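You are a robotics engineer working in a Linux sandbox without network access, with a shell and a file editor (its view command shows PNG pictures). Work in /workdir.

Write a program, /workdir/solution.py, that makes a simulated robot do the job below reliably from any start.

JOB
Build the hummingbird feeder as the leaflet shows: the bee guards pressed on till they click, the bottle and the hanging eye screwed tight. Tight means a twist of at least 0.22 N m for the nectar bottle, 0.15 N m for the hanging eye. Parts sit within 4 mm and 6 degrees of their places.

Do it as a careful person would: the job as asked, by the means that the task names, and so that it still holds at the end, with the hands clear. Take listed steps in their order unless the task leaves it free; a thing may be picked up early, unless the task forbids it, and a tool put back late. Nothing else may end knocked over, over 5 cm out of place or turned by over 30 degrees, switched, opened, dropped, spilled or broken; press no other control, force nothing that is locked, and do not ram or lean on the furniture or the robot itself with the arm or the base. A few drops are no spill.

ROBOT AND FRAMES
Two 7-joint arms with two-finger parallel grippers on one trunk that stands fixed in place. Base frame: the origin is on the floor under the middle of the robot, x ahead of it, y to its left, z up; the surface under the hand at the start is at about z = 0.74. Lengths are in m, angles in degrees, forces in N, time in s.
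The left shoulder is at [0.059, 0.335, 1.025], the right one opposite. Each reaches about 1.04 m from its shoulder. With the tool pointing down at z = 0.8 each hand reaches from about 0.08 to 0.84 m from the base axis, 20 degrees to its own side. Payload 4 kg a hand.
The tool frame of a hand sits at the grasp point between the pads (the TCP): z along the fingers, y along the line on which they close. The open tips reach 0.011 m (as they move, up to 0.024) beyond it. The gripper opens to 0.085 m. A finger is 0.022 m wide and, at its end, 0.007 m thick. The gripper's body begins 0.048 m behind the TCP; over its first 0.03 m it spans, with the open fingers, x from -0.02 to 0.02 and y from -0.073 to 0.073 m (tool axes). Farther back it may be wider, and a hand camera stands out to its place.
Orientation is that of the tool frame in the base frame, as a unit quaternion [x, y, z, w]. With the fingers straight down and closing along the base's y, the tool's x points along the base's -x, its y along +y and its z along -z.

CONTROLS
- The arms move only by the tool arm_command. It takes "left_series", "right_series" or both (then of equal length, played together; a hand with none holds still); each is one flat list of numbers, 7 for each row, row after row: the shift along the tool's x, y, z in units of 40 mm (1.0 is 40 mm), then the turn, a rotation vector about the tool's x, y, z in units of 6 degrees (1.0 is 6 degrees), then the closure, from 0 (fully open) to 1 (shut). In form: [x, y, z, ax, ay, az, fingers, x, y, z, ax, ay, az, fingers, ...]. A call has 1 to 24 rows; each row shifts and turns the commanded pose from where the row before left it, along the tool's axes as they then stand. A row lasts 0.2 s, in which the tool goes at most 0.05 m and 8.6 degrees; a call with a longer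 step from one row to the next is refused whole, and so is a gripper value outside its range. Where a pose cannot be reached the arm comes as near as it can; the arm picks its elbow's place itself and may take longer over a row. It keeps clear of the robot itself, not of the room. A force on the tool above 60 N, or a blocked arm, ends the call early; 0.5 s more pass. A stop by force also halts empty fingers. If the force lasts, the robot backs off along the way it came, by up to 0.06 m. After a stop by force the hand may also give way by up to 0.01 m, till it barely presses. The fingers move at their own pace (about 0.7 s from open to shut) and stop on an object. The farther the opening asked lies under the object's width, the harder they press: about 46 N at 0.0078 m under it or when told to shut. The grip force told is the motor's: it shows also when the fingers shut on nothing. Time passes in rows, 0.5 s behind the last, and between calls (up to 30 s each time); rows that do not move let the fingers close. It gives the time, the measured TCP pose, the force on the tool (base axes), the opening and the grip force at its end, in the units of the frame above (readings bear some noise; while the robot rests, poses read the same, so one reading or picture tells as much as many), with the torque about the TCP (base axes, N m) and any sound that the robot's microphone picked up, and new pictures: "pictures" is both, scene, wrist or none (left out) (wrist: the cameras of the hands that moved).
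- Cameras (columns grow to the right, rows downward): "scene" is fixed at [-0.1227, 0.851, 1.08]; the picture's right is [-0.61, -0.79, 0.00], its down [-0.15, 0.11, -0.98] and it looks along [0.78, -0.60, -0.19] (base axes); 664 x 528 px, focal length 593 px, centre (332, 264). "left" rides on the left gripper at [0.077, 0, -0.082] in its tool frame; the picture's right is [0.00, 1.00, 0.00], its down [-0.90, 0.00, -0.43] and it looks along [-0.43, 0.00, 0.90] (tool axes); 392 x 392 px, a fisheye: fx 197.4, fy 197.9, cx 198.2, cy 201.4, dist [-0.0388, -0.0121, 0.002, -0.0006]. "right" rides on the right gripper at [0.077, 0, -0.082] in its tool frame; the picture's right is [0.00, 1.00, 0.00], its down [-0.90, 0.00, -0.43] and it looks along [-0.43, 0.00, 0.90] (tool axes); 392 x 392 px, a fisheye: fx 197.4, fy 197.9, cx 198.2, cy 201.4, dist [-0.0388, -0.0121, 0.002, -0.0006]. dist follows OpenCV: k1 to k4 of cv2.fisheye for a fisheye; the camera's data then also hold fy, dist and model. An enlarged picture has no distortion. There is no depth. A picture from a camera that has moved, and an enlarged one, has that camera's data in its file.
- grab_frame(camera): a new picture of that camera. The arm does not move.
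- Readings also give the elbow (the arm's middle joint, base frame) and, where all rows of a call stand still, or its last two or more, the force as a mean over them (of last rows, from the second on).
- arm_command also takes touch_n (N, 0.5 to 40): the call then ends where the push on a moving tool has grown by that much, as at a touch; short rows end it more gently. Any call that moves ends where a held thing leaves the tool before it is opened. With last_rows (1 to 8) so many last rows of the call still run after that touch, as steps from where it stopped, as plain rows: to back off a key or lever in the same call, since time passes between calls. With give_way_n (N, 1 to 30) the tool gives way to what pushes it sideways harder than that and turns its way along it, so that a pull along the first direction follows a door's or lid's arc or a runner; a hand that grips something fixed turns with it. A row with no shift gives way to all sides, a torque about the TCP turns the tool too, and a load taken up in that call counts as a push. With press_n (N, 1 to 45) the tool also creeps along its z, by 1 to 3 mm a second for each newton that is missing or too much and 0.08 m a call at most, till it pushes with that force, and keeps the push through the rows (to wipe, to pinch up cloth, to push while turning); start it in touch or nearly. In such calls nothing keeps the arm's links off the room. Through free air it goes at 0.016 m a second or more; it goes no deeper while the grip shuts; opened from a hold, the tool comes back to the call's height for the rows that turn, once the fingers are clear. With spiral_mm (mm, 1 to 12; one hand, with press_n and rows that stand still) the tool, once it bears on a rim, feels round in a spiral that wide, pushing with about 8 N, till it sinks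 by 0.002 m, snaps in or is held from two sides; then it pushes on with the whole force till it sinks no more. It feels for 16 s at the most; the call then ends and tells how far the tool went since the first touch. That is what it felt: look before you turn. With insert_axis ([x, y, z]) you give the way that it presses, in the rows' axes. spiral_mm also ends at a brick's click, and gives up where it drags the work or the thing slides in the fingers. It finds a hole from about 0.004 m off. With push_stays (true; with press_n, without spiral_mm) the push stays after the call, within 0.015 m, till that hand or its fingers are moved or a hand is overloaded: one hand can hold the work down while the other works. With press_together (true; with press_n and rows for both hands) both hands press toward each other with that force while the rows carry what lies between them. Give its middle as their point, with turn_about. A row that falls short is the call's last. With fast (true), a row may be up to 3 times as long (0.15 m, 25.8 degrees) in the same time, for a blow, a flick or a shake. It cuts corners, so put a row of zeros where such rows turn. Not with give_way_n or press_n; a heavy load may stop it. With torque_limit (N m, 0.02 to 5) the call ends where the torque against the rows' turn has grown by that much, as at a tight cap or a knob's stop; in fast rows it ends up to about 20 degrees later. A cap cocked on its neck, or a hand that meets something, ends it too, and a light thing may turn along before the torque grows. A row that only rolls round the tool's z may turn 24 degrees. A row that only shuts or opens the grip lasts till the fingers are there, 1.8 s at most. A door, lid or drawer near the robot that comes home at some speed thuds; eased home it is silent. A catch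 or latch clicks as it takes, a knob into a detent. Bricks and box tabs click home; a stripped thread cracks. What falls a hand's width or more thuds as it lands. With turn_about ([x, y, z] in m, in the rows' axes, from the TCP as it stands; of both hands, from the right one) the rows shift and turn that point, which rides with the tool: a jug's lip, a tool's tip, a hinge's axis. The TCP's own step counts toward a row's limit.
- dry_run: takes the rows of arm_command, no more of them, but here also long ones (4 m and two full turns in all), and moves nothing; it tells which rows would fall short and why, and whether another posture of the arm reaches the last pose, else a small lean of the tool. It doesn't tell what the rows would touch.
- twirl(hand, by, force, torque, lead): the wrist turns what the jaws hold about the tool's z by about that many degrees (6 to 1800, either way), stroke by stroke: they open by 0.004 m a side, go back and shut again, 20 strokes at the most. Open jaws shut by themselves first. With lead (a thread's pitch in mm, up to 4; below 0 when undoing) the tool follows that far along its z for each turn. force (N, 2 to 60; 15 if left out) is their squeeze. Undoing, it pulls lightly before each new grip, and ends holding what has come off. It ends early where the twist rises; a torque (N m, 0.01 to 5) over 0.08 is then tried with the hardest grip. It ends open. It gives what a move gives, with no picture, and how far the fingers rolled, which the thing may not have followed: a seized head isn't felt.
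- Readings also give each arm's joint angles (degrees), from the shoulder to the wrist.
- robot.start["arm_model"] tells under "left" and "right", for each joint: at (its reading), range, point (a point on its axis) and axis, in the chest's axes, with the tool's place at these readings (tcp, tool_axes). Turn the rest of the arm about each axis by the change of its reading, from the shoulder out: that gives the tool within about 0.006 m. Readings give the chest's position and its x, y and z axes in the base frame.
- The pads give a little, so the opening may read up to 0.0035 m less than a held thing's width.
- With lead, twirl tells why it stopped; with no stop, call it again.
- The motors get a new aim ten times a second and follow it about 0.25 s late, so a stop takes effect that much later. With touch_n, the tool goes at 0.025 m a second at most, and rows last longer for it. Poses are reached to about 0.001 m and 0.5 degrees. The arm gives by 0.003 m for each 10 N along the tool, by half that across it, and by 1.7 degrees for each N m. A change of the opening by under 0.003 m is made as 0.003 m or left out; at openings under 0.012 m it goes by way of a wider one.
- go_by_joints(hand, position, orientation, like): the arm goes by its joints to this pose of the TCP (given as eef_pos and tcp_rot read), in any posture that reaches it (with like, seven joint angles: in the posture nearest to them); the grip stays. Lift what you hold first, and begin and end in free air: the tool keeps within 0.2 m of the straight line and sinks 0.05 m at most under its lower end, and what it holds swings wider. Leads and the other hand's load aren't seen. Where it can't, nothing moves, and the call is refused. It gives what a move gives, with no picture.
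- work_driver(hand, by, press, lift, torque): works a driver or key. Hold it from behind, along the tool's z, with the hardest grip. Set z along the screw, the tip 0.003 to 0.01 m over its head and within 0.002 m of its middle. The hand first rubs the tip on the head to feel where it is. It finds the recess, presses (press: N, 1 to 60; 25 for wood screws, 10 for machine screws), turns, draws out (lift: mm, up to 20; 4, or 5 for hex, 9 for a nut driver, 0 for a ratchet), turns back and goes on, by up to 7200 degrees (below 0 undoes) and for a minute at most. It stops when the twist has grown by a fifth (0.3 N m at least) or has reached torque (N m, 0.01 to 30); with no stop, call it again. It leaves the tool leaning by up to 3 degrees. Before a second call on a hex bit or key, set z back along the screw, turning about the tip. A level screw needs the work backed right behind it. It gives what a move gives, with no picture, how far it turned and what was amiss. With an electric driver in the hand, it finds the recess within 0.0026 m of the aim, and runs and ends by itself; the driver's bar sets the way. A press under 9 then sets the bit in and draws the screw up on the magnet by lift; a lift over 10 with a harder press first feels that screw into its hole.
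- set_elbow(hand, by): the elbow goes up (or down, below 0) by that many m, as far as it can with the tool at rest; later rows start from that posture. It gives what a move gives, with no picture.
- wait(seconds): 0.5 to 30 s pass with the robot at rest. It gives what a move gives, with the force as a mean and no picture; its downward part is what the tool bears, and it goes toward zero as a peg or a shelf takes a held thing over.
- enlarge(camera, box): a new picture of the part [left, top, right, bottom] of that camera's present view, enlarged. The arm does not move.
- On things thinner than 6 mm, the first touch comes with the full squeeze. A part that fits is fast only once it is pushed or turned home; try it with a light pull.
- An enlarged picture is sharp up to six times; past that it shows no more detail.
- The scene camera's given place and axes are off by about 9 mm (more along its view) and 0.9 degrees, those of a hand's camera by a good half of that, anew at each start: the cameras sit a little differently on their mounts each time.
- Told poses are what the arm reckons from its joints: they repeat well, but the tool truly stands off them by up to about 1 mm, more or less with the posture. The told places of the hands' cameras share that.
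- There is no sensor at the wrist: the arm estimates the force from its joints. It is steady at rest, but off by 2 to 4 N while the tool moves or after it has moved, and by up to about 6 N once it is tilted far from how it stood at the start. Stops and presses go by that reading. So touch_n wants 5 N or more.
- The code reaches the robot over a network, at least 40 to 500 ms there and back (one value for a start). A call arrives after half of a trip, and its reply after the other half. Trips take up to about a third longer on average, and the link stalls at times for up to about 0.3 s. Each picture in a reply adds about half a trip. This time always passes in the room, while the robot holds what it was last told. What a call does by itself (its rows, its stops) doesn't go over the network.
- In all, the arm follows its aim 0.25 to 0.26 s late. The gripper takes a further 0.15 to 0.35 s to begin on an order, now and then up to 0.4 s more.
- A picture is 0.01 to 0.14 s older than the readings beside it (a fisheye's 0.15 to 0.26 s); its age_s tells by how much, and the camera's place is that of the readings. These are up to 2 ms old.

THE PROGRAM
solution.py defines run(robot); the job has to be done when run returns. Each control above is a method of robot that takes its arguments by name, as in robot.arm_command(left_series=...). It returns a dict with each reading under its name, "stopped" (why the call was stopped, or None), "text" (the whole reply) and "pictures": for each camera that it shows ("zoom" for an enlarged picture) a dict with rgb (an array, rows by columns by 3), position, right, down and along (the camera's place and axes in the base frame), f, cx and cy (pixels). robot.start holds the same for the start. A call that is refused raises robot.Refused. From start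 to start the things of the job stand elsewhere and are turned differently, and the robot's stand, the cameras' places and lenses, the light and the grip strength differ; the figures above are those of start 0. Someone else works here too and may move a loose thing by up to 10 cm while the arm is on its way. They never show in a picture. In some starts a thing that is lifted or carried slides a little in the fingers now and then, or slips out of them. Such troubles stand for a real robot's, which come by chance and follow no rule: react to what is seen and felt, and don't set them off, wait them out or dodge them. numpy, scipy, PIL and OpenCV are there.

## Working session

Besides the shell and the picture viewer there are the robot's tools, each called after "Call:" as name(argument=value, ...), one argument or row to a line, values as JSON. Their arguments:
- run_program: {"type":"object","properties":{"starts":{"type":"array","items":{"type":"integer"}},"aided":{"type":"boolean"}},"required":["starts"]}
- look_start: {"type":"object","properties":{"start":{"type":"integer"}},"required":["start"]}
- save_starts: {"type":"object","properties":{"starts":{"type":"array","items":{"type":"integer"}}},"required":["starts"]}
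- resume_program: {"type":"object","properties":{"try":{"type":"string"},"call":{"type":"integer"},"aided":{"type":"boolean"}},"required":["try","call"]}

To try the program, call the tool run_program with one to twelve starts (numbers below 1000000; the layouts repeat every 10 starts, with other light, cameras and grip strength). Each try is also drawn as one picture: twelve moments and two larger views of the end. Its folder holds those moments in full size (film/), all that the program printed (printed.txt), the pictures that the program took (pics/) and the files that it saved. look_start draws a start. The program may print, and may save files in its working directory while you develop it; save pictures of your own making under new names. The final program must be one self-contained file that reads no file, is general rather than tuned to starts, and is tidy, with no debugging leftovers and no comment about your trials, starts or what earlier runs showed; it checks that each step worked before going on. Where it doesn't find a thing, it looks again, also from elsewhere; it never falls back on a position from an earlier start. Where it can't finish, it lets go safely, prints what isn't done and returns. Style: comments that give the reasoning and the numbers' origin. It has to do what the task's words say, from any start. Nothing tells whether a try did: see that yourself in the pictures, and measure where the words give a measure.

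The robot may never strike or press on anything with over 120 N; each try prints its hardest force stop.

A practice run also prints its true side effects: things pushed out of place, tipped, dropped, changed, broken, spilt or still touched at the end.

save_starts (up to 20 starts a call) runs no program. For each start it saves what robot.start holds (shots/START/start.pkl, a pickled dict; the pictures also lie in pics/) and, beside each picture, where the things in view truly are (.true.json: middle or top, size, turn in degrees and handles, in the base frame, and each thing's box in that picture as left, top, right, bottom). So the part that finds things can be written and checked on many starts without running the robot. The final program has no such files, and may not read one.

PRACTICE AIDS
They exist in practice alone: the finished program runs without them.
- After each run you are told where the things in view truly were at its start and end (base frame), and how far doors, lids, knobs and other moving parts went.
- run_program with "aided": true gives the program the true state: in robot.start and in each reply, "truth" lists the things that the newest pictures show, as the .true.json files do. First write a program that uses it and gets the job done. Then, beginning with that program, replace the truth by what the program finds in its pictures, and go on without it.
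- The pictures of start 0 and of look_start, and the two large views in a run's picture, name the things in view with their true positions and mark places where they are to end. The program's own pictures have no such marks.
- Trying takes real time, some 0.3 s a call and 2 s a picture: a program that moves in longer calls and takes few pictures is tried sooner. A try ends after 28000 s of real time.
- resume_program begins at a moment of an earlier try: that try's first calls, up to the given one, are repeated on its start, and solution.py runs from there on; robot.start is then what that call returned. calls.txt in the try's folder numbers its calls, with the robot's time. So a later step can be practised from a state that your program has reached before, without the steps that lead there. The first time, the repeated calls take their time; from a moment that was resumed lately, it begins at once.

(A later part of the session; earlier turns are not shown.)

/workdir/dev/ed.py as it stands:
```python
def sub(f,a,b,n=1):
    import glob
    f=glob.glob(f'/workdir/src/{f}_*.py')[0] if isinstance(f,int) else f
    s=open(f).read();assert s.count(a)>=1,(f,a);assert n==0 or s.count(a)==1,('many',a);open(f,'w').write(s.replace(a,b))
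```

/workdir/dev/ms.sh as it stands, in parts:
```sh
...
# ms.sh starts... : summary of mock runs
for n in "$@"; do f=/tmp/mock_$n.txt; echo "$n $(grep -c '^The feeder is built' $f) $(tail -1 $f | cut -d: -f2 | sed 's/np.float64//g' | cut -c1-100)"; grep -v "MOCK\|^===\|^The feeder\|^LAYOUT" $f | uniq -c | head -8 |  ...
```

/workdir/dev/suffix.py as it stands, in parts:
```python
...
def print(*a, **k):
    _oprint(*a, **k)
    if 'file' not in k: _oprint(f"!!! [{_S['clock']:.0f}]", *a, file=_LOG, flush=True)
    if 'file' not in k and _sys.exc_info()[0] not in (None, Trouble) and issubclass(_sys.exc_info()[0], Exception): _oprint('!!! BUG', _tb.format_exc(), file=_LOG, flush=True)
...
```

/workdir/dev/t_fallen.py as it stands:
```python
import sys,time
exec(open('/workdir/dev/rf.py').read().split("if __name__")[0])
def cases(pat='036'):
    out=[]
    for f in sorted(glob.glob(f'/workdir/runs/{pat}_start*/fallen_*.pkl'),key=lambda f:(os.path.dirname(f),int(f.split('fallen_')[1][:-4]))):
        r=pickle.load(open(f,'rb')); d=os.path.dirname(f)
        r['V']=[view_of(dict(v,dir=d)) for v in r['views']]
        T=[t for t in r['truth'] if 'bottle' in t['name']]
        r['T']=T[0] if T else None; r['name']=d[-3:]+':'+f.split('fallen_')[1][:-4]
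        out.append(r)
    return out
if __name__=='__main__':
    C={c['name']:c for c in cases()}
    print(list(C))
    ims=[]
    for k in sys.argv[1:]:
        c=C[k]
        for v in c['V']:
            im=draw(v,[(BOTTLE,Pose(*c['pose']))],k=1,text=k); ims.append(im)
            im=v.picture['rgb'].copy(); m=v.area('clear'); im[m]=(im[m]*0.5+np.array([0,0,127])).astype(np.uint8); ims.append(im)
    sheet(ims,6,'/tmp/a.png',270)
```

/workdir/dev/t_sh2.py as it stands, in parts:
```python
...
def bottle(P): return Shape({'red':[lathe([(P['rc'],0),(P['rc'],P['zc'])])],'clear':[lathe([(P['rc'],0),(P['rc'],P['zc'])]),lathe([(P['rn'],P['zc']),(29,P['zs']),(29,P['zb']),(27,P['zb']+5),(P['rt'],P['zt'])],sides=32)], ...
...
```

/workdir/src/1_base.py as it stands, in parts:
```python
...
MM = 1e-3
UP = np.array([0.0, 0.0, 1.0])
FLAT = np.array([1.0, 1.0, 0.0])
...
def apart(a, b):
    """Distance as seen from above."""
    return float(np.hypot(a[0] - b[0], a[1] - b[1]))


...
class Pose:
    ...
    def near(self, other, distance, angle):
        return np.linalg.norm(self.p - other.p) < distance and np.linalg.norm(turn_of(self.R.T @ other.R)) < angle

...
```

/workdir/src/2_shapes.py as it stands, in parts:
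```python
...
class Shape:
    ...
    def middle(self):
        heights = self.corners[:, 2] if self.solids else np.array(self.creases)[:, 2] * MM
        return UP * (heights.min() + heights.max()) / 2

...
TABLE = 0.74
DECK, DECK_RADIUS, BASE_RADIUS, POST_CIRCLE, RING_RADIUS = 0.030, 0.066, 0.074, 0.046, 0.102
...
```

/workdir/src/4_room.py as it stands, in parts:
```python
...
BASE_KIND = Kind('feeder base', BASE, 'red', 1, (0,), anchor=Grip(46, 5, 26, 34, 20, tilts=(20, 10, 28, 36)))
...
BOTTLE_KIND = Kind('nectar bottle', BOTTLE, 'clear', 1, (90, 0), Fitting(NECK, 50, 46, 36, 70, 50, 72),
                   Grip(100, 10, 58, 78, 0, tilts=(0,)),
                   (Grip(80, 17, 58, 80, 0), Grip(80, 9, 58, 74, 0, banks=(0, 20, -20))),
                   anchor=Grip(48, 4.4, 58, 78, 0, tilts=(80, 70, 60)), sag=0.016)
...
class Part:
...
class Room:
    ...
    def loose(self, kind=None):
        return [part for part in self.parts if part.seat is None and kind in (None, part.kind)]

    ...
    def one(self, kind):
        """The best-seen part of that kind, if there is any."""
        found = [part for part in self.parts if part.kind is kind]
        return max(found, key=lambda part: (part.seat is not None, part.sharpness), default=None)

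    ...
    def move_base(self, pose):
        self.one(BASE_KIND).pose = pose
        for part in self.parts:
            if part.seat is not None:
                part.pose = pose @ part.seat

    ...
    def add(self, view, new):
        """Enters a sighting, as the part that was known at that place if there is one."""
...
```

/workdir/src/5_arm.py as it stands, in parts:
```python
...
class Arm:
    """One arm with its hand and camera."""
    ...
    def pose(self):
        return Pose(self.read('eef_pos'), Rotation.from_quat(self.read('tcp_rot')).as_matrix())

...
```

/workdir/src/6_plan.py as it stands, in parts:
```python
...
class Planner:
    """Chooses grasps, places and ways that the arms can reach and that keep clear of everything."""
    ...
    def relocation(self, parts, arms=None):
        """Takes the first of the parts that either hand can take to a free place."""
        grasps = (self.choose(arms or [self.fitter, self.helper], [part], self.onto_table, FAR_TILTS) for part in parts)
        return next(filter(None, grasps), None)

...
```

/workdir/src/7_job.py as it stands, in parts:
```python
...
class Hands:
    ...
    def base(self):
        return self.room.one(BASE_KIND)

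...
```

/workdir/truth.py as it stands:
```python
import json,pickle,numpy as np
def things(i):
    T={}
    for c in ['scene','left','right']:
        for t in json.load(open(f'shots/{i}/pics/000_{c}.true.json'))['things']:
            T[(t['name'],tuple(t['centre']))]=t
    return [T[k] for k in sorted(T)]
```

```bash
cd /workdir; cat src/4_room.py
```

```text
# ------------------------------------------------------ parts on the table

@dataclass(frozen=True)
class Grip:
    """One way to hold a part, in mm."""
    at: float           # height on the part's axis at which the pads bear
    depth: float        # how far under that point their lowest corner goes
    width: float        # the opening on the part
    wide: float         # the opening that goes round it
    tight: float        # the opening asked to hold it; None if that has to be felt
    aside: float = 0    # a ring is taken by its wall, this far from its axis
    first: float = 0    # the camera stands at this angle to the part's x ...
    step: float = 15    # ... plus a multiple of this
    tilts: tuple = (28, 36, 20, 10, 0)   # best first: at 28 the camera looks straight down on the part's place
    banks: tuple = (0,)   # the hand may lean this far sideways round a lying part, to reach farther
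    give: float = 4     # the opening may read this much under the width, as the pads or the part give
    gauged: bool = False   # the depth has to be exact, so it is measured from a touch of the table


@dataclass(frozen=True)
class Fitting:
    """How a part goes on the feeder, in mm; the heights are those of its foot over the table."""
    spigot: Shape       # what it goes over
    top: float          # the top of that
    entered: float      # under this height it has gone over it, and does not stand on its rim
    seat: float
    clear: float        # it is measured at this height ...
    short: float        # ... and this far short of its place, so that the camera sees both
    release: float      # the opening that lets go of it without touching its neighbours
    pace: float = 4     # it is lowered by this much a row; a narrow hole wants time to centre it


@dataclass(eq=False)
class Kind:
    name: str
    shape: Shape
    colour: str         # the patch of colour by which it is found
    count: int
    leans: tuple        # the leans at which it comes to rest, the likeliest first
    fitting: Fitting = None
    upright: Grip = None
    lying: tuple = ()     # best first
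    inverted: Grip = None   # for a part that lies on its head
    anchor: Grip = None   # holds the whole feeder by it, from the side
    carry: Grip = None    # takes the place of the upright grip for a move across the table
    fill: float = 0.7     # at least this share of its outline shows its colour
    sag: float = 0        # its lowest point may sink by this much if it slides in the fingers

    def settled(self, lean):
        """The lean at which it comes to rest from that one."""
        return min(self.leans, key=lambda rest: abs(rest - lean))

    def face(self, pose):
        """What can be seen of it clearly from above at that pose."""
        if self.shape is EYE and abs((pose.p[2] - TABLE) / MM - self.fitting.seat) < 5:
            return CROWN
        return CAP if self.shape is BOTTLE and pose.lean < 20 else self.shape


# Hollow plastic and rubber are squeezed by 2 to 3 mm, solid parts as hard as the hand can.
BASE_KIND = Kind('feeder base', BASE, 'red', 1, (0,), anchor=Grip(46, 5, 26, 34, 20, tilts=(20, 10, 28, 36)))
RING_KIND = Kind('perch ring', RING, 'green', 1, (0,), Fitting(POSTS, 30, 12, 8, 62, 0, 20),
                 Grip(8, 5, 7.6, 22, 0, 97.8, 18, 36, (0, 10, 20, 28)), fill=0.25, sag=0.045)
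# Taken by its wall the gasket stays round. The fingers have to get under the middle of that wall, or they
# ride up on it, and yet leave 2 mm of it free to go over the neck when the inner one lands there.
GASKET_KIND = Kind('gasket', GASKET, 'black', 1, (0,), Fitting(NECK, 50, 56, 30, 64, 30, 23),
                   Grip(6, 4, 10.5, 20, 4.5, 13.9, tilts=(0,), gauged=True),
                   carry=Grip(6, 4, 39.8, 50, 17, tilts=(0,), give=23))
FLOWER_KIND = Kind('flower', FLOWER, 'white', 5, (0, 180, 60), Fitting(POST, 54, 34, 30, 63, 22, 38),
                   Grip(12, 8, 31, 45, 28, 0, 18, 36), (Grip(12, 8, 31, 45, 28),), Grip(4.5, 4.5, 19.2, 33, 16))
GUARD_KIND = Kind('bee guard', GUARD, 'yellow', 5, (0, 90, 180, 155), Fitting(POST, 54, 48.5, 44.5, 63, 22, 25, 2.5),
                  Grip(9, 6.3, 15.2, 30, 0), (Grip(9, 6.5, 15.2, 30, 0),), Grip(6, 6, 15.2, 30, 0),
                  anchor=Grip(6.2, 4.2, 15.2, 28, 0, tilts=(70, 60)))
BOTTLE_KIND = Kind('nectar bottle', BOTTLE, 'clear', 1, (90, 0), Fitting(NECK, 50, 46, 36, 70, 50, 72),
                   Grip(100, 10, 58, 78, 0, tilts=(0,)),
                   (Grip(80, 17, 58, 80, 0), Grip(80, 9, 58, 74, 0, banks=(0, 20, -20))),
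                   anchor=Grip(48, 4.4, 58, 78, 0, tilts=(80, 70, 60)), sag=0.016)
MOAT_KIND = Kind('ant moat', MOAT, 'red', 1, (0, 180, 85), Fitting(STUD, 181, 155, 151, 190, 40, 70),
                 Grip(15, 10, 53, 70, 50), (Grip(13, 10, 53, 70, 50),), Grip(10, 8, 52, 70, 49))
EYE_KIND = Kind('hanging eye', EYE, 'yellow', 1, (105, 0), Fitting(STUD, 181, 177, 171, 190, 20, 42, 2.5),
                Grip(28, 10, 5.2, 24, 0, 0, 90, 180, (0,)),
                (Grip(28, 5.4, 29.9, 48, 26), Grip(4.6, 2, 21.2, 29, 0, banks=(22, -22))))
KINDS = [BOTTLE_KIND, BASE_KIND, RING_KIND, MOAT_KIND, EYE_KIND, GUARD_KIND, FLOWER_KIND, GASKET_KIND]


@dataclass(eq=False)
class Part:
    kind: Kind
    pose: Pose
    sharpness: float = 0   # pixels per metre in the picture that gave its pose
    seat: Pose = None      # its pose on the base, once it is there
    wound: float = 0       # how far it has been screwed on
    done: bool = False     # checked, and clicked or tight if it has to be

    @property
    def middle(self):
        return self.pose(self.kind.shape.middle)

    @property
    def points(self):
        return self.pose(self.kind.shape.corners)

    @property
    def floor(self):
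        return self.points[:, 2].min()

    @property
    def upright(self):
        """Whether it is taken as a standing part. The ring is, however it hangs."""
        return self.pose.lean < 20 or self.kind is RING_KIND

    def mask(self, view, margin=0.0):
        """Where it shows in that view, with a margin round it."""
        grow = 1 + int(margin * view.scale(self.middle)) if margin else 0
        return view.paint(self.kind.shape.pieces, self.pose, grow) > 0

    def whole(self, view):
        return view.sees(view.project(self.points)).all()


def hollow(view, pose):
    """Whether a guard at that pose shows the hole in its foot, which is half as bright as its closed top."""
    middle, rim = (np.median(pick(view.smooth[..., 1], view.project(pose(lathe([(r, 14.5)]))))) for r in (2, 5.5))
    return middle < 0.7 * rim


def identify(view, kind, pixel, floor, reach, best=Fit(None)):
    """Fits that kind of part round that pixel, in whichever of its resting poses suits best."""
    shape = kind.shape
    for lean in kind.leans:
        if best.support > 0.75:
            break
        guess = shape.resting(view.meet(pixel, shape.resting(UP, floor, lean)(shape.middle)[2]), floor, lean)
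        found = fit(view, kind.face(guess), guess, reach, range(0, 360, 15) if lean % 180 else shape.turns)
        if shape is GUARD and lean == 0 and hollow(view, found.pose):
            continue
        # An unlikelier pose has to be clearly better, the more so the fewer pixels there are to tell by.
        if found.support > best.support + 0.04 + 3 / (shape.radius * view.scale(guess.p)):
            best = found
    return shape is RING and hanging(view, view.meet(pixel, TABLE), best) or best


def hanging(view, place, flat):
    """The fit of a ring that hangs askew, if that is clearly better than the given fit of a level one."""
    if flat.support < 0.75:   # with more of its outline in place than this, it lies level
        found = fit_askew(view, place)
        if found.support > max(flat.support + 0.1, 0.45) and found.pose.lean > 4:
            return found
    return None


class Room:
    """The table as the cameras saw it: its top, the leaflet and the parts."""
    CELL, CORNER, CELLS = 0.0025, np.array([0.25, -0.7]), np.array([380, 660])

    def __init__(self):
        self.forget()

    def forget(self):
        self.parts = []
        self.wood = np.zeros(self.CELLS // 4, bool)
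        self.paper = np.zeros(self.CELLS // 4, bool)
        self.top = np.zeros(self.CELLS, np.uint8)
        self.fixed = np.full(self.CELLS, TABLE, np.float32)

    def loose(self, kind=None):
        return [part for part in self.parts if part.seat is None and kind in (None, part.kind)]

    def mounted(self, *kinds):
        return [part for part in self.parts if part.seat is not None and part.kind in kinds]

    def wants(self, kind):
        return sum(part.done for part in self.mounted(kind)) < kind.count

    def misses(self, kind):
        return sum(part.kind is kind for part in self.parts) < kind.count

    def off_feeder(self, points):
        """How far the nearest of the points lies outside the feeder as it now is."""
        if not self.mounted(BASE_KIND):
            return np.inf
        rim = RING_RADIUS if self.mounted(RING_KIND) else BASE_RADIUS
        return np.linalg.norm((points - self.one(BASE_KIND).pose.p) * FLAT, axis=-1).min() - rim

    def one(self, kind):
        """The best-seen part of that kind, if there is any."""
        found = [part for part in self.parts if part.kind is kind]
        return max(found, key=lambda part: (part.seat is not None, part.sharpness), default=None)

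    def cells(self, points):
        index = np.clip(((points[..., :2] - self.CORNER) / self.CELL).astype(int), 0, self.CELLS - 1)
        return index[..., 0], index[..., 1]

    def grid(self, every):
        """The middles of squares that many cells wide, on the table."""
        xs, ys = (self.CORNER[k] + self.CELL * every * (np.arange(self.CELLS[k] // every) + 0.5) for k in (0, 1))
        return np.stack(np.meshgrid(xs, ys, [TABLE], indexing='ij'), axis=-1)[:, :, 0]

    def chart(self, view):
        """Adds a view from high up to the map of the table top and the leaflet."""
        pixels = view.project(self.grid(4))
        seen = view.sees(pixels)
        self.wood |= seen & (pick(view.tint('wood'), pixels) > 0.5)
        self.paper |= seen & (pick(view.tint('white'), pixels) > 0.85) & (pick(view.smooth[..., 1], pixels) > 100)
        solid = cv2.morphologyEx(self.wood.astype(np.uint8), cv2.MORPH_OPEN, np.ones((5, 5), np.uint8))
        top = np.zeros_like(solid)
        if solid.any():
            cv2.fillConvexPoly(top, cv2.convexHull(cv2.findNonZero(solid)), 1)
        # The leaflet is the one white thing wider than 19 cm that has table in front of it, as the floor has not.
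        # It is 0.26 m high and leans back at 60 to 65 degrees.
        paper = cv2.morphologyEx(np.uint8(self.paper & ~self.wood), cv2.MORPH_CLOSE, np.ones((3, 3), np.uint8))
        paper &= top & (np.cumsum(top, axis=0) > 15)
        paper = np.maximum.accumulate(cv2.morphologyEx(paper, cv2.MORPH_OPEN, np.ones((3, 19), np.uint8)), axis=0)
        height = np.minimum(2.2 * 4 * self.CELL * np.cumsum(paper, axis=0), 0.28)
        self.fixed = (TABLE + np.kron(height, np.ones((4, 4)))).astype(np.float32)
        self.top = np.kron(top, np.ones((4, 4), np.uint8))

    def relief(self, margin, parts):
        """Height of the leaflet and of these parts over each cell, spread sideways by the margin."""
        heights = self.fixed.copy()
        solids = [part.pose(solid) for part in parts for solid in part.kind.shape.pieces]
        for solid in sorted(solids, key=lambda corners: corners[:, 2].max()):
            hull = cv2.convexHull(((solid[:, 1::-1] - self.CORNER[::-1]) / self.CELL * 8 - 4).astype(np.int32))
            cv2.fillConvexPoly(heights, hull, float(solid[:, 2].max()) + 2 * MM, shift=3)
        width = 2 * int(round(margin / self.CELL)) + 1
        return cv2.dilate(heights, cv2.getStructuringElement(cv2.MORPH_ELLIPSE, (width, width)))

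    def headroom(self, relief, points):
        """How far the points stay above the relief."""
        return float((points[:, 2] - relief[self.cells(points)]).min())

    def others(self, *parts):
        return [part for part in self.parts if part not in parts]

    def move_base(self, pose):
        self.one(BASE_KIND).pose = pose
        for part in self.parts:
            if part.seat is not None:
                part.pose = pose @ part.seat

    def shift_in_ring(self, pose):
        """Notes the base's own pose within its ring, which has 2 mm of play each way and is free to turn."""
        ring = self.one(RING_KIND)
        ring.seat = pose.inverse() @ ring.pose
        self.move_base(pose)

    def marks(self, bare):
        """What shows the base's own place and turn: that shape, or the guards once they hide most of its posts."""
        return GUARDS if len(self.mounted(GUARD_KIND)) > 2 else bare

    def notice(self, view):
        """Brings the list of loose parts up to date from that view."""
        wood = view.tint('wood') > 0.5
        bare = wood & (view.tint('black') < 0)
        for part in self.loose():
            if view.scale(part.middle) > 600 and part.whole(view) and bare[part.mask(view, 0.006)].mean() > 0.96:
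                self.parts.remove(part)   # it is no longer where it was
        for colour in dict.fromkeys(kind.colour for kind in KINDS):
            for patch in view.patches(colour):
                if self.explains(view, patch, colour):
                    continue
                self.add(view, self.recognise(view, patch, colour, wood))
                # Parts that touch show as one patch, so what the known ones leave of it is tried by itself.
                rest = patch.copy()
                for part in self.around(view, patch, colour):
                    rest &= ~part.mask(view, 0.001)
                for piece in split(rest) if rest.sum() < 0.9 * patch.sum() else ():
                    self.add(view, self.recognise(view, piece, colour, wood))

    def around(self, view, patch, colour):
        """The known parts near the patch that can show its colour. Gloss looks clear; the bottle has all colours."""
        pixel = centre_of(patch)
        return [part for part in self.parts
                if (colour in part.kind.shape.solids or colour == 'clear' or part.kind is BOTTLE_KIND)
                and apart(view.project(part.middle), pixel) < 2 * part.kind.shape.radius * view.scale(part.middle)]

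    def explains(self, view, patch, colour):
        """Whether a known part covers the patch, and another look at it would tell nothing new."""
        for part in self.around(view, patch, colour):
            sharper = part.kind.colour == colour and view.scale(part.middle) > 1.4 * part.sharpness and part.whole(view)
            # Seen aslant, a standing bottle could be mistaken for a lying one.
            settled = part.seat is not None or (part.kind is BOTTLE_KIND and part.upright)
            if (settled or not sharper) and part.mask(view, 0.003)[patch].mean() > 0.85:
                return True
        return False

    def recognise(self, view, patch, colour, wood):
        """The part that shows as that patch, if any."""
        hull = cv2.convexHull(cv2.findNonZero(patch.astype(np.uint8)))
        filled = cv2.fillConvexPoly(np.zeros(patch.shape, np.uint8), hull, 1)
        pixel = centre_of(filled)
        place = view.meet(pixel, TABLE + 0.01)
        scale = view.scale(place)
        # Wood round the patch tells a part from its picture on the leaflet and from things on the floor.
        border = (cv2.dilate(filled, np.ones((11, 11), np.uint8)) > filled) & (view.hidden == 0)
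        if not border.any() or wood[border].mean() < 0.25 or self.fixed[self.cells(place)] > 0.8:
            return None
        best, best_score = None, 0.33
        for kind in KINDS:
            # Under 14 pixels across, a guard cannot be told from the eye's nut.
            if kind.colour != colour or 2 * kind.shape.radius * scale < 14 or scale < 280:
                continue
            nominal = view.paint(kind.shape.pieces, kind.shape.resting(place, TABLE, kind.leans[0])).sum()
            if not 0.4 < filled.sum() / max(nominal, 1) < 2.6:
                continue
            found = identify(view, kind, pixel, TABLE, 0.3 * kind.shape.radius + 0.002)
            if found.pose and view.sees(view.project(found.pose(kind.shape.corners))).mean() > 0.7:
                covered = view.paint(kind.shape.pieces, found.pose, 1)[patch].mean()
                shown = (view.tint(colour) > 0.35) & (view.hidden == 0)
                coloured = shown[view.paint(kind.shape.solids[colour], found.pose) > 0].mean()
                if kind.face(found.pose) is CAP:   # from above, only the stud tells it from a glossy moat
                    stud = view.paint(BOTTLE.solids['yellow'], found.pose, 2) > 0
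                    coloured *= (view.tint('yellow')[stud] > 0.5).any()
                score = found.support * covered ** 2 * min(1, coloured / kind.fill) ** 2
                if score > best_score:
                    best, best_score = Part(kind, found.pose, scale), score
        return best

    def add(self, view, new):
        """Enters a sighting, as the part that was known at that place if there is one."""
        if new is None or len(self.mounted(new.kind)) == new.kind.count:
            return
        # The round bottle can overhang the feeder's rim and still lie flat, so only the axis of its wall counts.
        points = new.pose(np.outer([0.045, 0.105], UP)) if new.kind is BOTTLE_KIND else new.points
        if new.kind is not RING_KIND and self.off_feeder(points) < 0.003:
            return   # it may lie at any angle there, so it is looked for as a stray
        for part in self.parts:
            if part.kind is new.kind and apart(part.middle, new.middle) < max(0.012, 0.6 * new.kind.shape.radius):
                better = new.sharpness > 0.7 * part.sharpness or apart(part.middle, new.middle) > 0.008
                if better and part.seat is None:
                    part.pose, part.sharpness = new.pose, new.sharpness
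                return
        # A piece of a part can pass for a smaller one, as the eye's nut does for a guard.
        for part in self.loose():
            small, large = sorted((part, new), key=lambda one: one.kind.shape.radius)
            if part.kind.colour == new.kind.colour and pick(large.mask(view), view.project(small.middle)):
                if small is new:
                    return
                self.parts.remove(part)
        self.parts.append(new)

    def stray(self, view, kind):
        """The pixel at which that kind's colour shows over the table, where no known part explains it."""
        shape, middle = kind.shape, view.meet(view.size / 2, TABLE + 0.01)
        scale = view.scale(middle)
        mask = view.area(kind.colour)
        for part in self.parts:
            if kind.colour in part.kind.shape.solids:
                mask &= ~part.mask(view, 0.0005)
        # Slivers under 2 mm are rims of known parts, and the ring's 7 mm bars may cut a patch in two.
        for operation, size in ((cv2.MORPH_OPEN, 0.002), (cv2.MORPH_CLOSE, 0.008)):
            mask = cv2.morphologyEx(np.uint8(mask), operation, np.ones((int(size * scale) | 1,) * 2, np.uint8))
        least = 0.2 * view.paint(shape.pieces, shape.resting(middle, TABLE, kind.leans[0])).sum()
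        for patch in sorted(split(mask), key=np.sum, reverse=True):
            pixel, radius = cv2.minEnclosingCircle(cv2.findNonZero(np.uint8(patch)))
            # The floor beyond the table's edge can look white or black, but it runs out of the picture.
            if not least < patch.sum() == patch[2:-2, 2:-2].sum() or radius > 2.5 * shape.radius * scale:
                continue
            cell = self.cells(view.meet(np.array(pixel), TABLE + 0.01))
            if self.top[cell] and self.fixed[cell] < TABLE + MM:
                return np.array(pixel)
        return None
```

```bash
cd /workdir/dev; cat > /tmp/e1.py <<'EOF'
from ed import sub
sub(6, """        if wide * MM > Arm.FULL_OPENING:   # a long part has to be taken across its axis
            return None if part.upright else self.relocation([part])
""", """        if wide * MM > Arm.FULL_OPENING:   # a long part has to be taken across its axis, so that must be known
            return self.relocation([part]) if part in self.room.parts else None
""")
sub(6, """        if arm is self.fitter:   # the little space that both hands reach is kept free for handing parts over
""", """        # Nor is it carried across the feeder without need, as it would harm that if it fell.
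        ways = np.linspace(part.middle, places, 16) - room.one(BASE_KIND).pose.p
        cost += 175 * tall * from_part * (np.linalg.norm(ways * FLAT, axis=-1) < RING_RADIUS).mean(axis=0)
        if arm is self.fitter:   # the little space that both hands reach is kept free for handing parts over
""")
sub(7, """        \"\"\"The bottle near that point, however it lies, measured from above and from two sides; or None.\"\"\"
""", """        \"\"\"The loose bottle near that point, however it lies, measured from above and from two sides; or None.\"\"\"
""")
sub(7, """        self.room.parts.append(Part(BOTTLE_KIND, found.pose))
        return self.room.parts[-1]
""", """        bottle = Part(BOTTLE_KIND, found.pose)
        self.room.parts.append(bottle)
        if bottle.pose.lean > 8 or apart(bottle.pose.p, self.base.pose.p) > 0.006:
            return bottle
        # It has fallen on its neck, and stands at the start of the thread.
        bottle.seat = Pose(UP * 0.042)
        self.room.move_base(self.base.pose)
        return None
""")
EOF
PYTHONPATH=. python3 /tmp/e1.py; cat chaos3.py; cat build.sh; cat mk.sh; cat mq.sh; sed -n 60,137p ../src/2_shapes.py
```

```text
# ---- dev only: drops the bottle on the feeder several times
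import zlib as _z
_CH = dict(rng=None, count=0)
_NDROP = 4
_oline = Job.line_up
def _line(self, grasp):
    arm, part = grasp.arm, grasp.part
    if _CH['rng'] is None:
        _CH['rng'] = np.random.default_rng(_z.crc32(self.link.robot.start['pictures']['left']['rgb'].tobytes()))
    rng = _CH['rng']
    if part.kind is BOTTLE_KIND and _CH['count'] < _NDROP:
        _CH['count'] += 1
        relief = self.room.relief(0.01, self.room.others(part))
        flat = rng.random() < 0.6
        for _ in range(500):
            R = aim(rng.uniform(0, 360), rng.uniform(40, 88) if flat else rng.uniform(0, 10))
            mid = self.base.pose.p + level(rng.uniform(0, 360)) * (rng.uniform(0.05, 0.12) if flat else rng.uniform(0, 0.1)) + UP * 0.05
            tool = Pose(mid - R @ arm.hold(BOTTLE.middle), R)
            tool = tool + UP * (0.008 - self.room.headroom(relief, tool(arm.cloud())))
            if arm.strain(tool, tool + UP * 0.06) < 0.95 and arm.reaches(self.plan.route(arm, tool)):
                break
        self.travel(arm, tool)
        arm.grip(0.08)
        self.link.call('wait', seconds=2)
        self.link.call('grab_frame', camera='scene')
        T = [t for t in _S['truth'] if t['name'].endswith('bottle')]
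        raise Trouble('CHAOS ' + '; '.join(f"{t['centre']} tilt {t['tilt']} r={apart(t['centre'], self.base.pose.p):.3f}" for t in T))
    return _oline(self, grasp)
_line.__name__ = 'line_up'
Job.line_up = _line
_obuild = Job.recover
def recover(self):
    if 'CHAOS' in str(_sys.exc_info()[1]): self.plan.doubt = 1
    return _obuild(self)
Job.recover = recover
Job.PATIENCE = 8
class _Stop(Exception): pass
def _stop(self, part): raise _Stop
Job.run_down = _stop
_orun2 = run
def run(robot):
    try: _orun2(robot)
    except _Stop: print('STOP: bottle is on')
#!/bin/bash
cd /workdir; cat src/[1-7]_*.py > solution.py; [ "$1" != final ] && cat dev/suffix.py $2 >> solution.py; python3 -m py_compile solution.py && wc -l solution.py
#!/bin/bash
# mk.sh trouble starts...
cd /workdir; export OMP_NUM_THREADS=1 OPENBLAS_NUM_THREADS=1; t=$1; shift
printf '%s\n' "$@" | xargs -P 2 -I{} sh -c "timeout 280 python3 dev/mock.py $t {} > /tmp/mock_{}.txt 2>&1"
for n in "$@"; do cat /tmp/mock_$n.txt | grep -v -E "mounted (flower|perch|gasket|ant)|engaged|left takes (flower|bee|gasket|perch|ant|feeder)|right takes bee guard.*0.792|hand in (gasket|feeder base)$|takes (nectar|hanging).*tilt 0 " | uniq | cut -c1-200; done
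#!/bin/bash
# mq.sh starts... : only failures and collisions
for n in "$@"; do f=/tmp/mock_$n.txt; [ -f $f ] || continue; ok=$(grep -c '^The feeder is built' $f); t=$(grep -v "MOCK\|^===\|^The feeder\|^LAYOUT" $f | wc -l); ev=$(grep -c "SLIP\|MOVED\|DRIFT" $f)
c=$(grep "COLLISION\|OUT OF REACH\|touch " $f | grep -v "gauge\|left table.*fit_gasket\|touch hand in feeder base\|touch hand in gasket\|touch rim" | head -3 | cut -c1-190)
if [ $ok = 0 ] || ! tail -1 $f | grep -q "mounted 16 clicks 5"; then echo; echo "FAIL $n $(tail -1 $f | cut -c1-90)"; grep -v "MOCK\|^===\|^The feeder\|^LAYOUT" $f | uniq -c | tail -4 | cut -c1-140; else echo -n "$n:$t/$ev "; fi; [ -n "$c" ] && { echo; echo "$c"; }; done; echo
    def resting(self, middle, floor, lean=0, yaw=0):
        """Its pose on a floor of that height, with its middle over that point and its axis leaning towards the yaw."""
        return self.lying_as(spin(UP * yaw) @ spin((0, lean, 0)), middle, floor)

    def lying_as(self, R, middle, floor):
        return Pose((middle - R @ self.middle) * FLAT + UP * (floor - (self.corners @ R[2]).min()), R)


def moved(solid, vector, at=(0, 0, 0)):
    return Pose(np.array(at) * MM, spin(vector))(solid)


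TABLE = 0.74
DECK, DECK_RADIUS, BASE_RADIUS, POST_CIRCLE, RING_RADIUS = 0.030, 0.066, 0.074, 0.046, 0.102

# What the parts go over, with heights counted from the table.
POST = Shape({}, [(0, 0, 54, 3.0), (0, 0, 52.7, 3.9)])
NECK = Shape({}, [(0, 0, 50, 11.6), (0, 0, 50, 8.8)])
STUD = Shape({'yellow': [lathe([(3, 171), (3, 180), (2.4, 181)], sides=16)]})
POSTS = Shape({}, [(*at, 54, 3.0) for at in fives(46)] + NECK.creases, 72)

BASE = Shape({'red': [lathe([(72, 0), (73.9, 4), (73.9, 8)], sides=64), lathe([(13, 30), (13, 50)]),
                      lathe([(66, 8), (66, 26), (65, 29), (62, 30)], sides=64)]
              + [lathe([(4, 30), (4, 54)], at, 12) for at in fives(46)]},
             POSTS.creases, 72)
RING = Shape({'green': [lathe([(73, 0), (73, 13)], sides=48)]
              + hoop([(95.35, 7.3), (101.7, 7.3), (101.7, 11.3), (95.35, 11.3)], 40)
              + [moved(box((70, 97), (-4.3, 4.3), (7.4, 10.6)), UP * 72 * k) for k in range(5)]}, period=72)
GASKET = Shape({'black': hoop([(13.8, 0), (19.9, 0), (19.9, 6), (13.8, 6)])})
FLOWER = Shape({'white': [lathe([(9.6, 0), (9.6, 10)]), lathe([(15.4, 10.2), (12, 14)], sides=40)]
                + [lathe([(8.7, 11.15), (8.7, 14)], at) for at in fives(7.57)]}, [(0, 0, 14, 4.4)], 72)
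DOME = lathe([(7.6, 0), (7.6, 10.3), (7.1, 12), (4.3, 14), (1.5, 15)])
GUARD = Shape({'yellow': [DOME], 'shade': [DOME]})   # its glossy rim loses its colour, but not its edge
GUARDS = Shape({'yellow': [moved(DOME, (0, 0, 0), (*at, 44.5)) for at in fives(46)]}, period=72)   # on their posts
COLLAR = lathe([(21.2, 0), (21.2, 15)])
WALL = lathe([(12.7, 15.8), (29, 43.6), (29, 107.6), (27, 112), (20.5, 115)], sides=32)
TOP, ROD = lathe([(18, 115)], sides=32), lathe([(3, 115), (3, 145)], sides=12)
CAP = Shape({'red': [TOP]})   # all that shows clearly of a standing bottle
BOTTLE = Shape({'red': [COLLAR], 'clear': [COLLAR, WALL * [28 / 29, 28 / 29, 1]], 'shade': [COLLAR, WALL],
                'yellow': [ROD]})
MOAT = Shape({'red': [lathe([(25, 0), (26.8, 20)], sides=40)]}, [(0, 0, 20, 23.65), (0, 0, 20, 7.95), (0, 0, 20, 3.6)])
NUT = lathe([(10.6, 0), (10.6, 9.3), (3, 14.6)])
LOOP = [moved(wedge, (0, 90, 0), (0, 0, 28)) for wedge in hoop(tube(2.6, 12.35, 0), 24)]
EYE = Shape({'yellow': [NUT] + LOOP, 'shade': [NUT]}, period=180)
CROWN = Shape({'yellow': [lathe([(10.4, 9.3), (3, 14.6)])] + LOOP}, period=180)   # in the moat its side mirrors the red


def fingertip(opening):
    """How far the tips stand beyond the TCP; the fingers swing on links 57 mm long."""
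    return np.sqrt(0.05715 ** 2 - (min(opening, 0.086) / 2 - 0.0049) ** 2) - 0.0326


def hand_boxes(opening):
    """The fingers, their links and the palm at that opening, as (x, y, z) ranges in mm in the tool's frame."""
    y, z = opening / 2 / MM, fingertip(opening) / MM
    finger = [((-11, 11), (y + 0.5, y + 7.5), (z - 38, z)),
              ((-13.5, 13.5), (y + 7, y + 14), (z - 40, z - 13)),
              ((-19.5, 19.5), (y + 2, y + 31), (-50, z - 38))]
    wide = 64 + y / 4.7
    return (finger + [(xs, (-ys[1], -ys[0]), zs) for xs, ys, zs in finger]
            + [((-20, 20), (-wide, wide), (-95, -48)), ((-37, 37), (-43, 43), (-145, -78))])


# Out of the camera's sight: the camera with its bracket, the plug opposite, and the wrist.
WRIST_BOXES = [((55, 99), (-22, 22), (-110, -66)), ((-66, -30), (-25, 25), (-140, -85)),
               ((30, 87), (-45, 45), (-185, -110)), ((-48, 48), (-48, 48), (-340, -145))]


@lru_cache
def hand_points(opening_mm):
    """Points about 8 mm apart on the surface of the hand and wrist, in the tool's frame."""
    clouds = []
    for ranges in hand_boxes(opening_mm * MM) + WRIST_BOXES:
        grid = np.stack(np.meshgrid(*[np.linspace(a, b, 2 + int((b - a) / 9)) for a, b in ranges]), -1).reshape(-1, 3)
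        clouds.append(grid[np.any((grid == grid.min(axis=0)) | (grid == grid.max(axis=0)), axis=1)])
    return np.vstack(clouds) * MM
```

```bash
cd /workdir; export OMP_NUM_THREADS=1 OPENBLAS_NUM_THREADS=1; cat /tmp/ev.py | head -40; python3 /tmp/ev.py 037 | cut -c1-200 | head -60; grep -n "def near" -A4 src/1_base.py
```

```text
exec(open('/workdir/dev/t_fallen.py').read().rsplit("if __name__",1)[0])
import os
if os.environ.get('X'): exec(open(os.environ['X']).read())
E=[]
for c in cases(sys.argv[1] if len(sys.argv)>1 else '036'):
    t=time.time(); f=fit_fallen(c['V'],c['point']); T=c['T']
    e=[*((f.pose(BOTTLE.middle)-T['centre'])*1e3), f.pose.lean-T['tilt']]; E.append(e)
    print(c['name'],f'{time.time()-t:.1f}s s={f.support:.2f}',np.round(e,1),T['tilt'])
E=np.array(E);print('mean',E.mean(0).round(1),'rms',np.sqrt((E**2).mean(0)).round(1),'max',abs(E).max(0).round(1))
191:452 4.5s s=0.43 [-1.1 -0.5  2.  -3.7] 70
191:512 6.9s s=0.59 [ 0.   1.4 -2.  -0.1] 17
52:def nearest(angle, to, period=360):
53-    """The angle plus that multiple of the period which brings it nearest to another."""
54-    return to + (angle - to + period / 2) % period - period / 2
55-
56-
--
103:    def near(self, other, distance, angle):
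104-        return np.linalg.norm(self.p - other.p) < distance and np.linalg.norm(turn_of(self.R.T @ other.R)) < angle
105-
106-    @property
107-    def axis(self):Traceback (most recent call last):
  File "/tmp/ev.py", line 7, in <module>
    e=[*((f.pose(BOTTLE.middle)-T['centre'])*1e3), f.pose.lean-T['tilt']]; E.append(e)
                                ~^^^^^^^^^^
TypeError: 'NoneType' object is not subscriptable
```

```bash
cd /workdir; export OMP_NUM_THREADS=1 OPENBLAS_NUM_THREADS=1; sed -i "s/^    t=time.time(); f=/    if c['T'] is None: continue\n    t=time.time(); f=/" /tmp/ev.py; cat > /tmp/e2.py <<'EOF'
from ed import sub
sub(7, """        bottle = Part(BOTTLE_KIND, found.pose)
        self.room.parts.append(bottle)
        if bottle.pose.lean > 8 or apart(bottle.pose.p, self.base.pose.p) > 0.006:
            return bottle
        # It has fallen on its neck, and stands at the start of the thread.
        bottle.seat = Pose(UP * 0.042)
        self.room.move_base(self.base.pose)
        return None
""", """        bottle, start = Part(BOTTLE_KIND, found.pose), Pose(UP * 0.042)
        self.room.parts.append(bottle)
        if bottle.pose.lean < 8 and bottle.pose.near(self.base.pose @ start, 0.005, 360):
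            bottle.seat, bottle.pose = start, self.base.pose @ start   # it fell into its place, where the thread starts
        return bottle if bottle.seat is None else None
""")
EOF
cd dev; PYTHONPATH=. python3 /tmp/e2.py; cd ..; dev/build.sh final; python3 /tmp/ev.py 037 | cut -c1-200 | head -60
```

```text
2415 solution.py
191:452 4.6s s=0.43 [-1.1 -0.5  2.  -3.7] 70
191:512 6.8s s=0.59 [ 0.   1.4 -2.  -0.1] 17
196:436 6.5s s=0.60 [-2.2  2.9 -3.   4.8] 0
196:478 7.1s s=0.57 [-0.7 -0.7 -3.   1. ] 0
196:522 5.0s s=0.45 [-1.8 -0.1 -3.   2.7] 0
196:661 7.3s s=0.48 [ 0.7  0.5 -3.   0.9] 0
196:900 6.7s s=0.49 [-0.8  0.8 -3.   2. ] 0
197:433 3.9s s=0.12 [661.4 -53.2 668.   71.9] 90
mean [81.9 -6.1 81.6  9.9] rms [233.8  18.8 236.2  25.5] max [661.4  53.2 668.   71.9]
```

```bash
cd /workdir; export OMP_NUM_THREADS=1 OPENBLAS_NUM_THREADS=1; cat > /tmp/e3.py <<'EOF'
from ed import sub
sub(7, """        bottle, start = Part(BOTTLE_KIND, found.pose), Pose(UP * 0.042)
        self.room.parts.append(bottle)
        if bottle.pose.lean < 8 and bottle.pose.near(self.base.pose @ start, 0.005, 360):
            bottle.seat, bottle.pose = start, self.base.pose @ start   # it fell into its place, where the thread starts
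        return bottle if bottle.seat is None else None
""", """        bottle = Part(BOTTLE_KIND, found.pose)
        self.room.parts.append(bottle)
        if bottle.pose.lean > 10 or apart(bottle.middle, self.base.pose.p) > 0.008 or bottle.floor > TABLE + 0.043:
            return bottle
        # So low on the axis, it has fallen over the 50 mm neck and stands where the thread starts.
        bottle.seat = Pose(UP * 0.042)
        bottle.pose = self.base.pose @ bottle.seat
        return None
""")
EOF
cd dev; PYTHONPATH=. python3 /tmp/e3.py; cd ..; dev/build.sh; dev/mk.sh 0 0 1 2 3 4 5 6 7 8 9 1001 1002 1003 1004 1005 1006 1007 1008 1009 1010 > /tmp/mk0.txt; dev/mq.sh 0 1 2 3 4 5 6 7 8 9 1001 1002 1003 1004 1005 1006 1007 1008 1009 1010; grep -h "nectar" /tmp/mock_[0-9].txt | cut -c1-160 | head -60
```

```text
2528 solution.py
0:0/0 1:0/0 2:0/0 3:0/0 4:0/0 5:0/0 6:0/0 7:0/0 8:0/0 9:0/0 1001:0/0 1002:0/0 1003:1/0 
   [588] MOCK OUT OF REACH right 324.93320056621326
1004:0/0 1005:0/0 1006:0/0 1007:0/0 1008:0/0 1009:0/0 1010:0/0 
   [80] MOCK left takes nectar bottle w=57.9 shift=0.0 [0.58  0.196 0.769] tilt 45 j7 141
   [95] MOCK left puts nectar bottle [0.565 0.695 0.813] fall -0.0 lean 0
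   [491] MOCK left takes nectar bottle w=57.6 shift=0.0 [0.565 0.695 0.812] tilt 0 j7 -100
   [509] MOCK engaged nectar bottle off 0.24
   [453] MOCK right takes nectar bottle w=57.9 shift=0.1 [0.843 0.014 0.769] tilt 45 j7 77
   [463] MOCK right puts nectar bottle [ 0.685 -0.085  0.769] fall -0.1 lean 90
   [482] MOCK left takes nectar bottle w=57.6 shift=0.1 [ 0.685 -0.085  0.769] tilt 45 j7 109
   [498] MOCK left puts nectar bottle [0.655 0.485 0.813] fall -0.0 lean 0
   [510] MOCK left takes nectar bottle w=57.6 shift=0.0 [0.655 0.485 0.812] tilt 0 j7 89
   [523] MOCK engaged nectar bottle off 0.07
   [529] MOCK left takes nectar bottle w=57.6 shift=0.0 [0.626 0.237 0.855] tilt 0 j7 -95
   [78] MOCK left takes nectar bottle w=57.9 shift=0.0 [0.607 0.267 0.769] tilt 45 j7 137
   [87] MOCK left puts nectar bottle [0.625 0.425 0.813] fall -0.0 lean 0
   [461] MOCK left takes nectar bottle w=57.6 shift=0.0 [0.625 0.425 0.812] tilt 0 j7 84
   [477] MOCK engaged nectar bottle off 0.10
   [100] MOCK right takes nectar bottle w=57.9 shift=0.0 [0.769 0.032 0.769] tilt 45 j7 98
   [110] MOCK right puts nectar bottle [0.535 0.005 0.813] fall 0.0 lean 0
   [559] MOCK left takes nectar bottle w=57.6 shift=0.0 [0.535 0.005 0.812] tilt 0 j7 85
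   [574] MOCK engaged nectar bottle off 0.15
   [580] MOCK left takes nectar bottle w=57.6 shift=0.0 [0.691 0.225 0.855] tilt 0 j7 -67
   [447] MOCK left takes nectar bottle w=57.6 shift=0.1 [0.484 0.154 0.769] tilt 20 j7 -81
   [462] MOCK left puts nectar bottle [0.655 0.515 0.813] fall -0.0 lean 0
   [477] MOCK left takes nectar bottle w=57.3 shift=0.2 [0.655 0.515 0.812] tilt 0 j7 92
   [493] MOCK engaged nectar bottle off 0.66
   [416] MOCK left takes nectar bottle w=57.9 shift=0.0 [0.693 0.093 0.769] tilt 57 j7 -5
   [426] MOCK left puts nectar bottle [0.595 0.035 0.813] fall 0.0 lean 0
   [440] MOCK left takes nectar bottle w=57.6 shift=0.0 [0.595 0.035 0.812] tilt 0 j7 91
   [457] MOCK engaged nectar bottle off 0.32
   [496] MOCK left takes nectar bottle w=57.3 shift=0.0 [ 0.528 -0.04   0.769] tilt 0 j7 -44
   [513] MOCK left puts nectar bottle [0.655 0.515 0.813] fall -0.0 lean 0
   [526] MOCK left takes nectar bottle w=57.6 shift=0.0 [0.655 0.515 0.812] tilt 0 j7 92
   [547] MOCK engaged nectar bottle off 0.11
   [493] MOCK right takes nectar bottle w=57.3 shift=0.0 [ 0.764 -0.29   0.769] tilt 0 j7 -76
   [505] MOCK right puts nectar bottle [ 0.535 -0.025  0.813] fall -0.0 lean 0
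   [524] MOCK left takes nectar bottle w=57.6 shift=0.0 [ 0.535 -0.025  0.812] tilt 0 j7 83
   [539] MOCK engaged nectar bottle off 0.16
   [545] MOCK left takes nectar bottle w=57.6 shift=0.0 [0.677 0.162 0.855] tilt 0 j7 -67
   [522] MOCK left takes nectar bottle w=57.6 shift=0.1 [ 0.751 -0.004  0.769] tilt 45 j7 -42
   [536] MOCK left puts nectar bottle [0.655 0.485 0.813] fall 0.0 lean 0
   [548] MOCK left takes nectar bottle w=57.6 shift=0.0 [0.655 0.485 0.812] tilt 0 j7 89
   [563] MOCK engaged nectar bottle off 0.02
   [568] MOCK left takes nectar bottle w=57.6 shift=0.0 [0.684 0.187 0.855] tilt 0 j7 -56
   [417] MOCK left takes nectar bottle w=57.6 shift=0.2 [0.726 0.041 0.769] tilt 45 j7 -115
   [431] MOCK left puts nectar bottle [0.655 0.485 0.813] fall -0.0 lean 0
   [442] MOCK left takes nectar bottle w=57.6 shift=0.0 [0.655 0.485 0.812] tilt 0 j7 89
   [459] MOCK engaged nectar bottle off 0.21
```

```bash
cd /workdir; for n in 1 4 6 8 9; do grep -h "LAYOUT\|takes feeder base\|puts feeder\|mounted gasket\|nectar" /tmp/mock_$n.txt | cut -c1-140; echo; done; grep -n -B4 -A4 "OUT OF REACH" /tmp/mock_1003.txt | cut -c1-160; grep -n "engaged" dev/mock.py
```

```text
   [148] MOCK mounted gasket off 0.06 z 52.0 yaw -15.9
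   [453] MOCK right takes nectar bottle w=57.9 shift=0.1 [0.843 0.014 0.769] tilt 45 j7 77
   [463] MOCK right puts nectar bottle [ 0.685 -0.085  0.769] fall -0.1 lean 90
   [482] MOCK left takes nectar bottle w=57.6 shift=0.1 [ 0.685 -0.085  0.769] tilt 45 j7 109
   [498] MOCK left puts nectar bottle [0.655 0.485 0.813] fall -0.0 lean 0
   [510] MOCK left takes nectar bottle w=57.6 shift=0.0 [0.655 0.485 0.812] tilt 0 j7 89
   [523] MOCK engaged nectar bottle off 0.07
   [529] MOCK left takes nectar bottle w=57.6 shift=0.0 [0.626 0.237 0.855] tilt 0 j7 -95

   [123] MOCK left takes feeder base w=25.5 shift=0.1 [0.756 0.242 0.767] tilt 20 j7 0
   [156] MOCK mounted gasket off 0.11 z 52.1 yaw 32.0
   [447] MOCK left takes nectar bottle w=57.6 shift=0.1 [0.484 0.154 0.769] tilt 20 j7 -81
   [462] MOCK left puts nectar bottle [0.655 0.515 0.813] fall -0.0 lean 0
   [477] MOCK left takes nectar bottle w=57.3 shift=0.2 [0.655 0.515 0.812] tilt 0 j7 92
   [493] MOCK engaged nectar bottle off 0.66

   [142] MOCK mounted gasket off 0.09 z 52.0 yaw -21.0
   [496] MOCK left takes nectar bottle w=57.3 shift=0.0 [ 0.528 -0.04   0.769] tilt 0 j7 -44
   [513] MOCK left puts nectar bottle [0.655 0.515 0.813] fall -0.0 lean 0
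   [526] MOCK left takes nectar bottle w=57.6 shift=0.0 [0.655 0.515 0.812] tilt 0 j7 92
   [547] MOCK engaged nectar bottle off 0.11

   [102] MOCK left takes feeder base w=25.8 shift=0.1 [0.714 0.18  0.767] tilt 20 j7 -0
   [134] MOCK mounted gasket off 0.08 z 52.1 yaw -21.0
   [522] MOCK left takes nectar bottle w=57.6 shift=0.1 [ 0.751 -0.004  0.769] tilt 45 j7 -42
   [536] MOCK left puts nectar bottle [0.655 0.485 0.813] fall 0.0 lean 0
   [548] MOCK left takes nectar bottle w=57.6 shift=0.0 [0.655 0.485 0.812] tilt 0 j7 89
   [563] MOCK engaged nectar bottle off 0.02
   [568] MOCK left takes nectar bottle w=57.6 shift=0.0 [0.684 0.187 0.855] tilt 0 j7 -56

   [122] MOCK mounted gasket off 0.03 z 52.0 yaw 19.1
   [417] MOCK left takes nectar bottle w=57.6 shift=0.2 [0.726 0.041 0.769] tilt 45 j7 -115
   [431] MOCK left puts nectar bottle [0.655 0.485 0.813] fall -0.0 lean 0
   [442] MOCK left takes nectar bottle w=57.6 shift=0.0 [0.655 0.485 0.812] tilt 0 j7 89
   [459] MOCK engaged nectar bottle off 0.21

38-   [498] MOCK right takes nectar bottle w=57.6 shift=0.1 [ 0.756 -0.193  0.769] tilt 57 j7 -35
39-   [508] MOCK right puts nectar bottle [ 0.565 -0.085  0.813] fall -0.0 lean 0
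40-   [525] MOCK left takes nectar bottle w=57.6 shift=0.0 [ 0.565 -0.085  0.812] tilt 0 j7 -130
41-   [537] MOCK engaged nectar bottle off 0.14
42:   [588] MOCK OUT OF REACH right 324.93320056621326
43-nectar bottle: the right hand fell short
44-   [635] MOCK right takes bee guard w=14.7 shift=0.0 [0.61  0.103 0.792] tilt 70 j7 -5
45-   [672] MOCK left takes ant moat w=53.1 shift=0.0 [ 0.537 -0.005  0.75 ] tilt 28 j7 85
46-   [686] MOCK mounted ant moat off 0.10 z 151.0 yaw -17.0
252:                    if why=='seat' and (t.kind in THREADS or t.click): t.seat=s.spigot(t,t.pose)[0]+UP*s.floor(t)*MM;s.say('engaged',t.kind.name,f'off {s.spigot(t,t.pose)[1]:.2f}');s.drift(t);s.setbase(s.base.pose)
```

```bash
cd /workdir; export OMP_NUM_THREADS=1 OPENBLAS_NUM_THREADS=1; cat > /tmp/spy.py <<'EOF'

_osp = Planner.spots
_seen=set()
def _sp(self, arm, part):
    r = _osp(self, arm, part)
    key=(arm.name, tuple(np.round(part.middle,2)))
    if part.kind is BOTTLE_KIND and key not in _seen:
        _seen.add(key)
        xs=np.argwhere(self.room.top); lo=self.room.CORNER+xs.min(0)*self.room.CELL; hi=self.room.CORNER+xs.max(0)*self.room.CELL
        print('SPOTS', arm.name, np.round(part.middle[:2],2), 'base', np.round(self.room.one(BASE_KIND).pose.p[:2],2), 'table', lo.round(2), hi.round(2), [(p.kind.name[:5], tuple(np.round(p.middle[:2],2))) for p in self.room.loose() if p is not part][:3])
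        print('   SPOTS', [(round(float(c),1), round(float(p[0]),2), round(float(p[1]),2)) for c,p in r[:12]])
    return r
Planner.spots = _sp
EOF
dev/build.sh x /tmp/spy.py; dev/mk.sh 0 1 4 6 8 9 0 >/dev/null; for n in 0 1 4 6 8 9; do grep -h "SPOTS\|puts nectar" /tmp/mock_$n.txt | sed 's/np.float64//g' | cut -c1-260; echo; done
```

```text
2541 solution.py
   [94] MOCK left puts nectar bottle [0.565 0.695 0.813] fall -0.0 lean 0

   [462] MOCK right puts nectar bottle [ 0.685 -0.085  0.769] fall -0.1 lean 90
   [498] MOCK left puts nectar bottle [0.655 0.485 0.813] fall -0.0 lean 0

   [459] MOCK left puts nectar bottle [0.655 0.515 0.813] fall -0.0 lean 0

   [511] MOCK left puts nectar bottle [0.655 0.515 0.813] fall -0.0 lean 0

   [535] MOCK left puts nectar bottle [0.655 0.485 0.813] fall 0.0 lean 0

   [430] MOCK left puts nectar bottle [0.655 0.485 0.813] fall -0.0 lean 0
```

```bash
cd /workdir; grep -n "solution\|exec\|src" dev/mock.py | head
```

```text
5:SRC=''.join(open(f).read() for f in sorted(glob.glob(os.environ.get('SRCDIR','/workdir/src')+'/[1-7]_*.py')))
7:exec(compile(SRC,f'/tmp/sol_{os.getpid()}.py','exec'))
```

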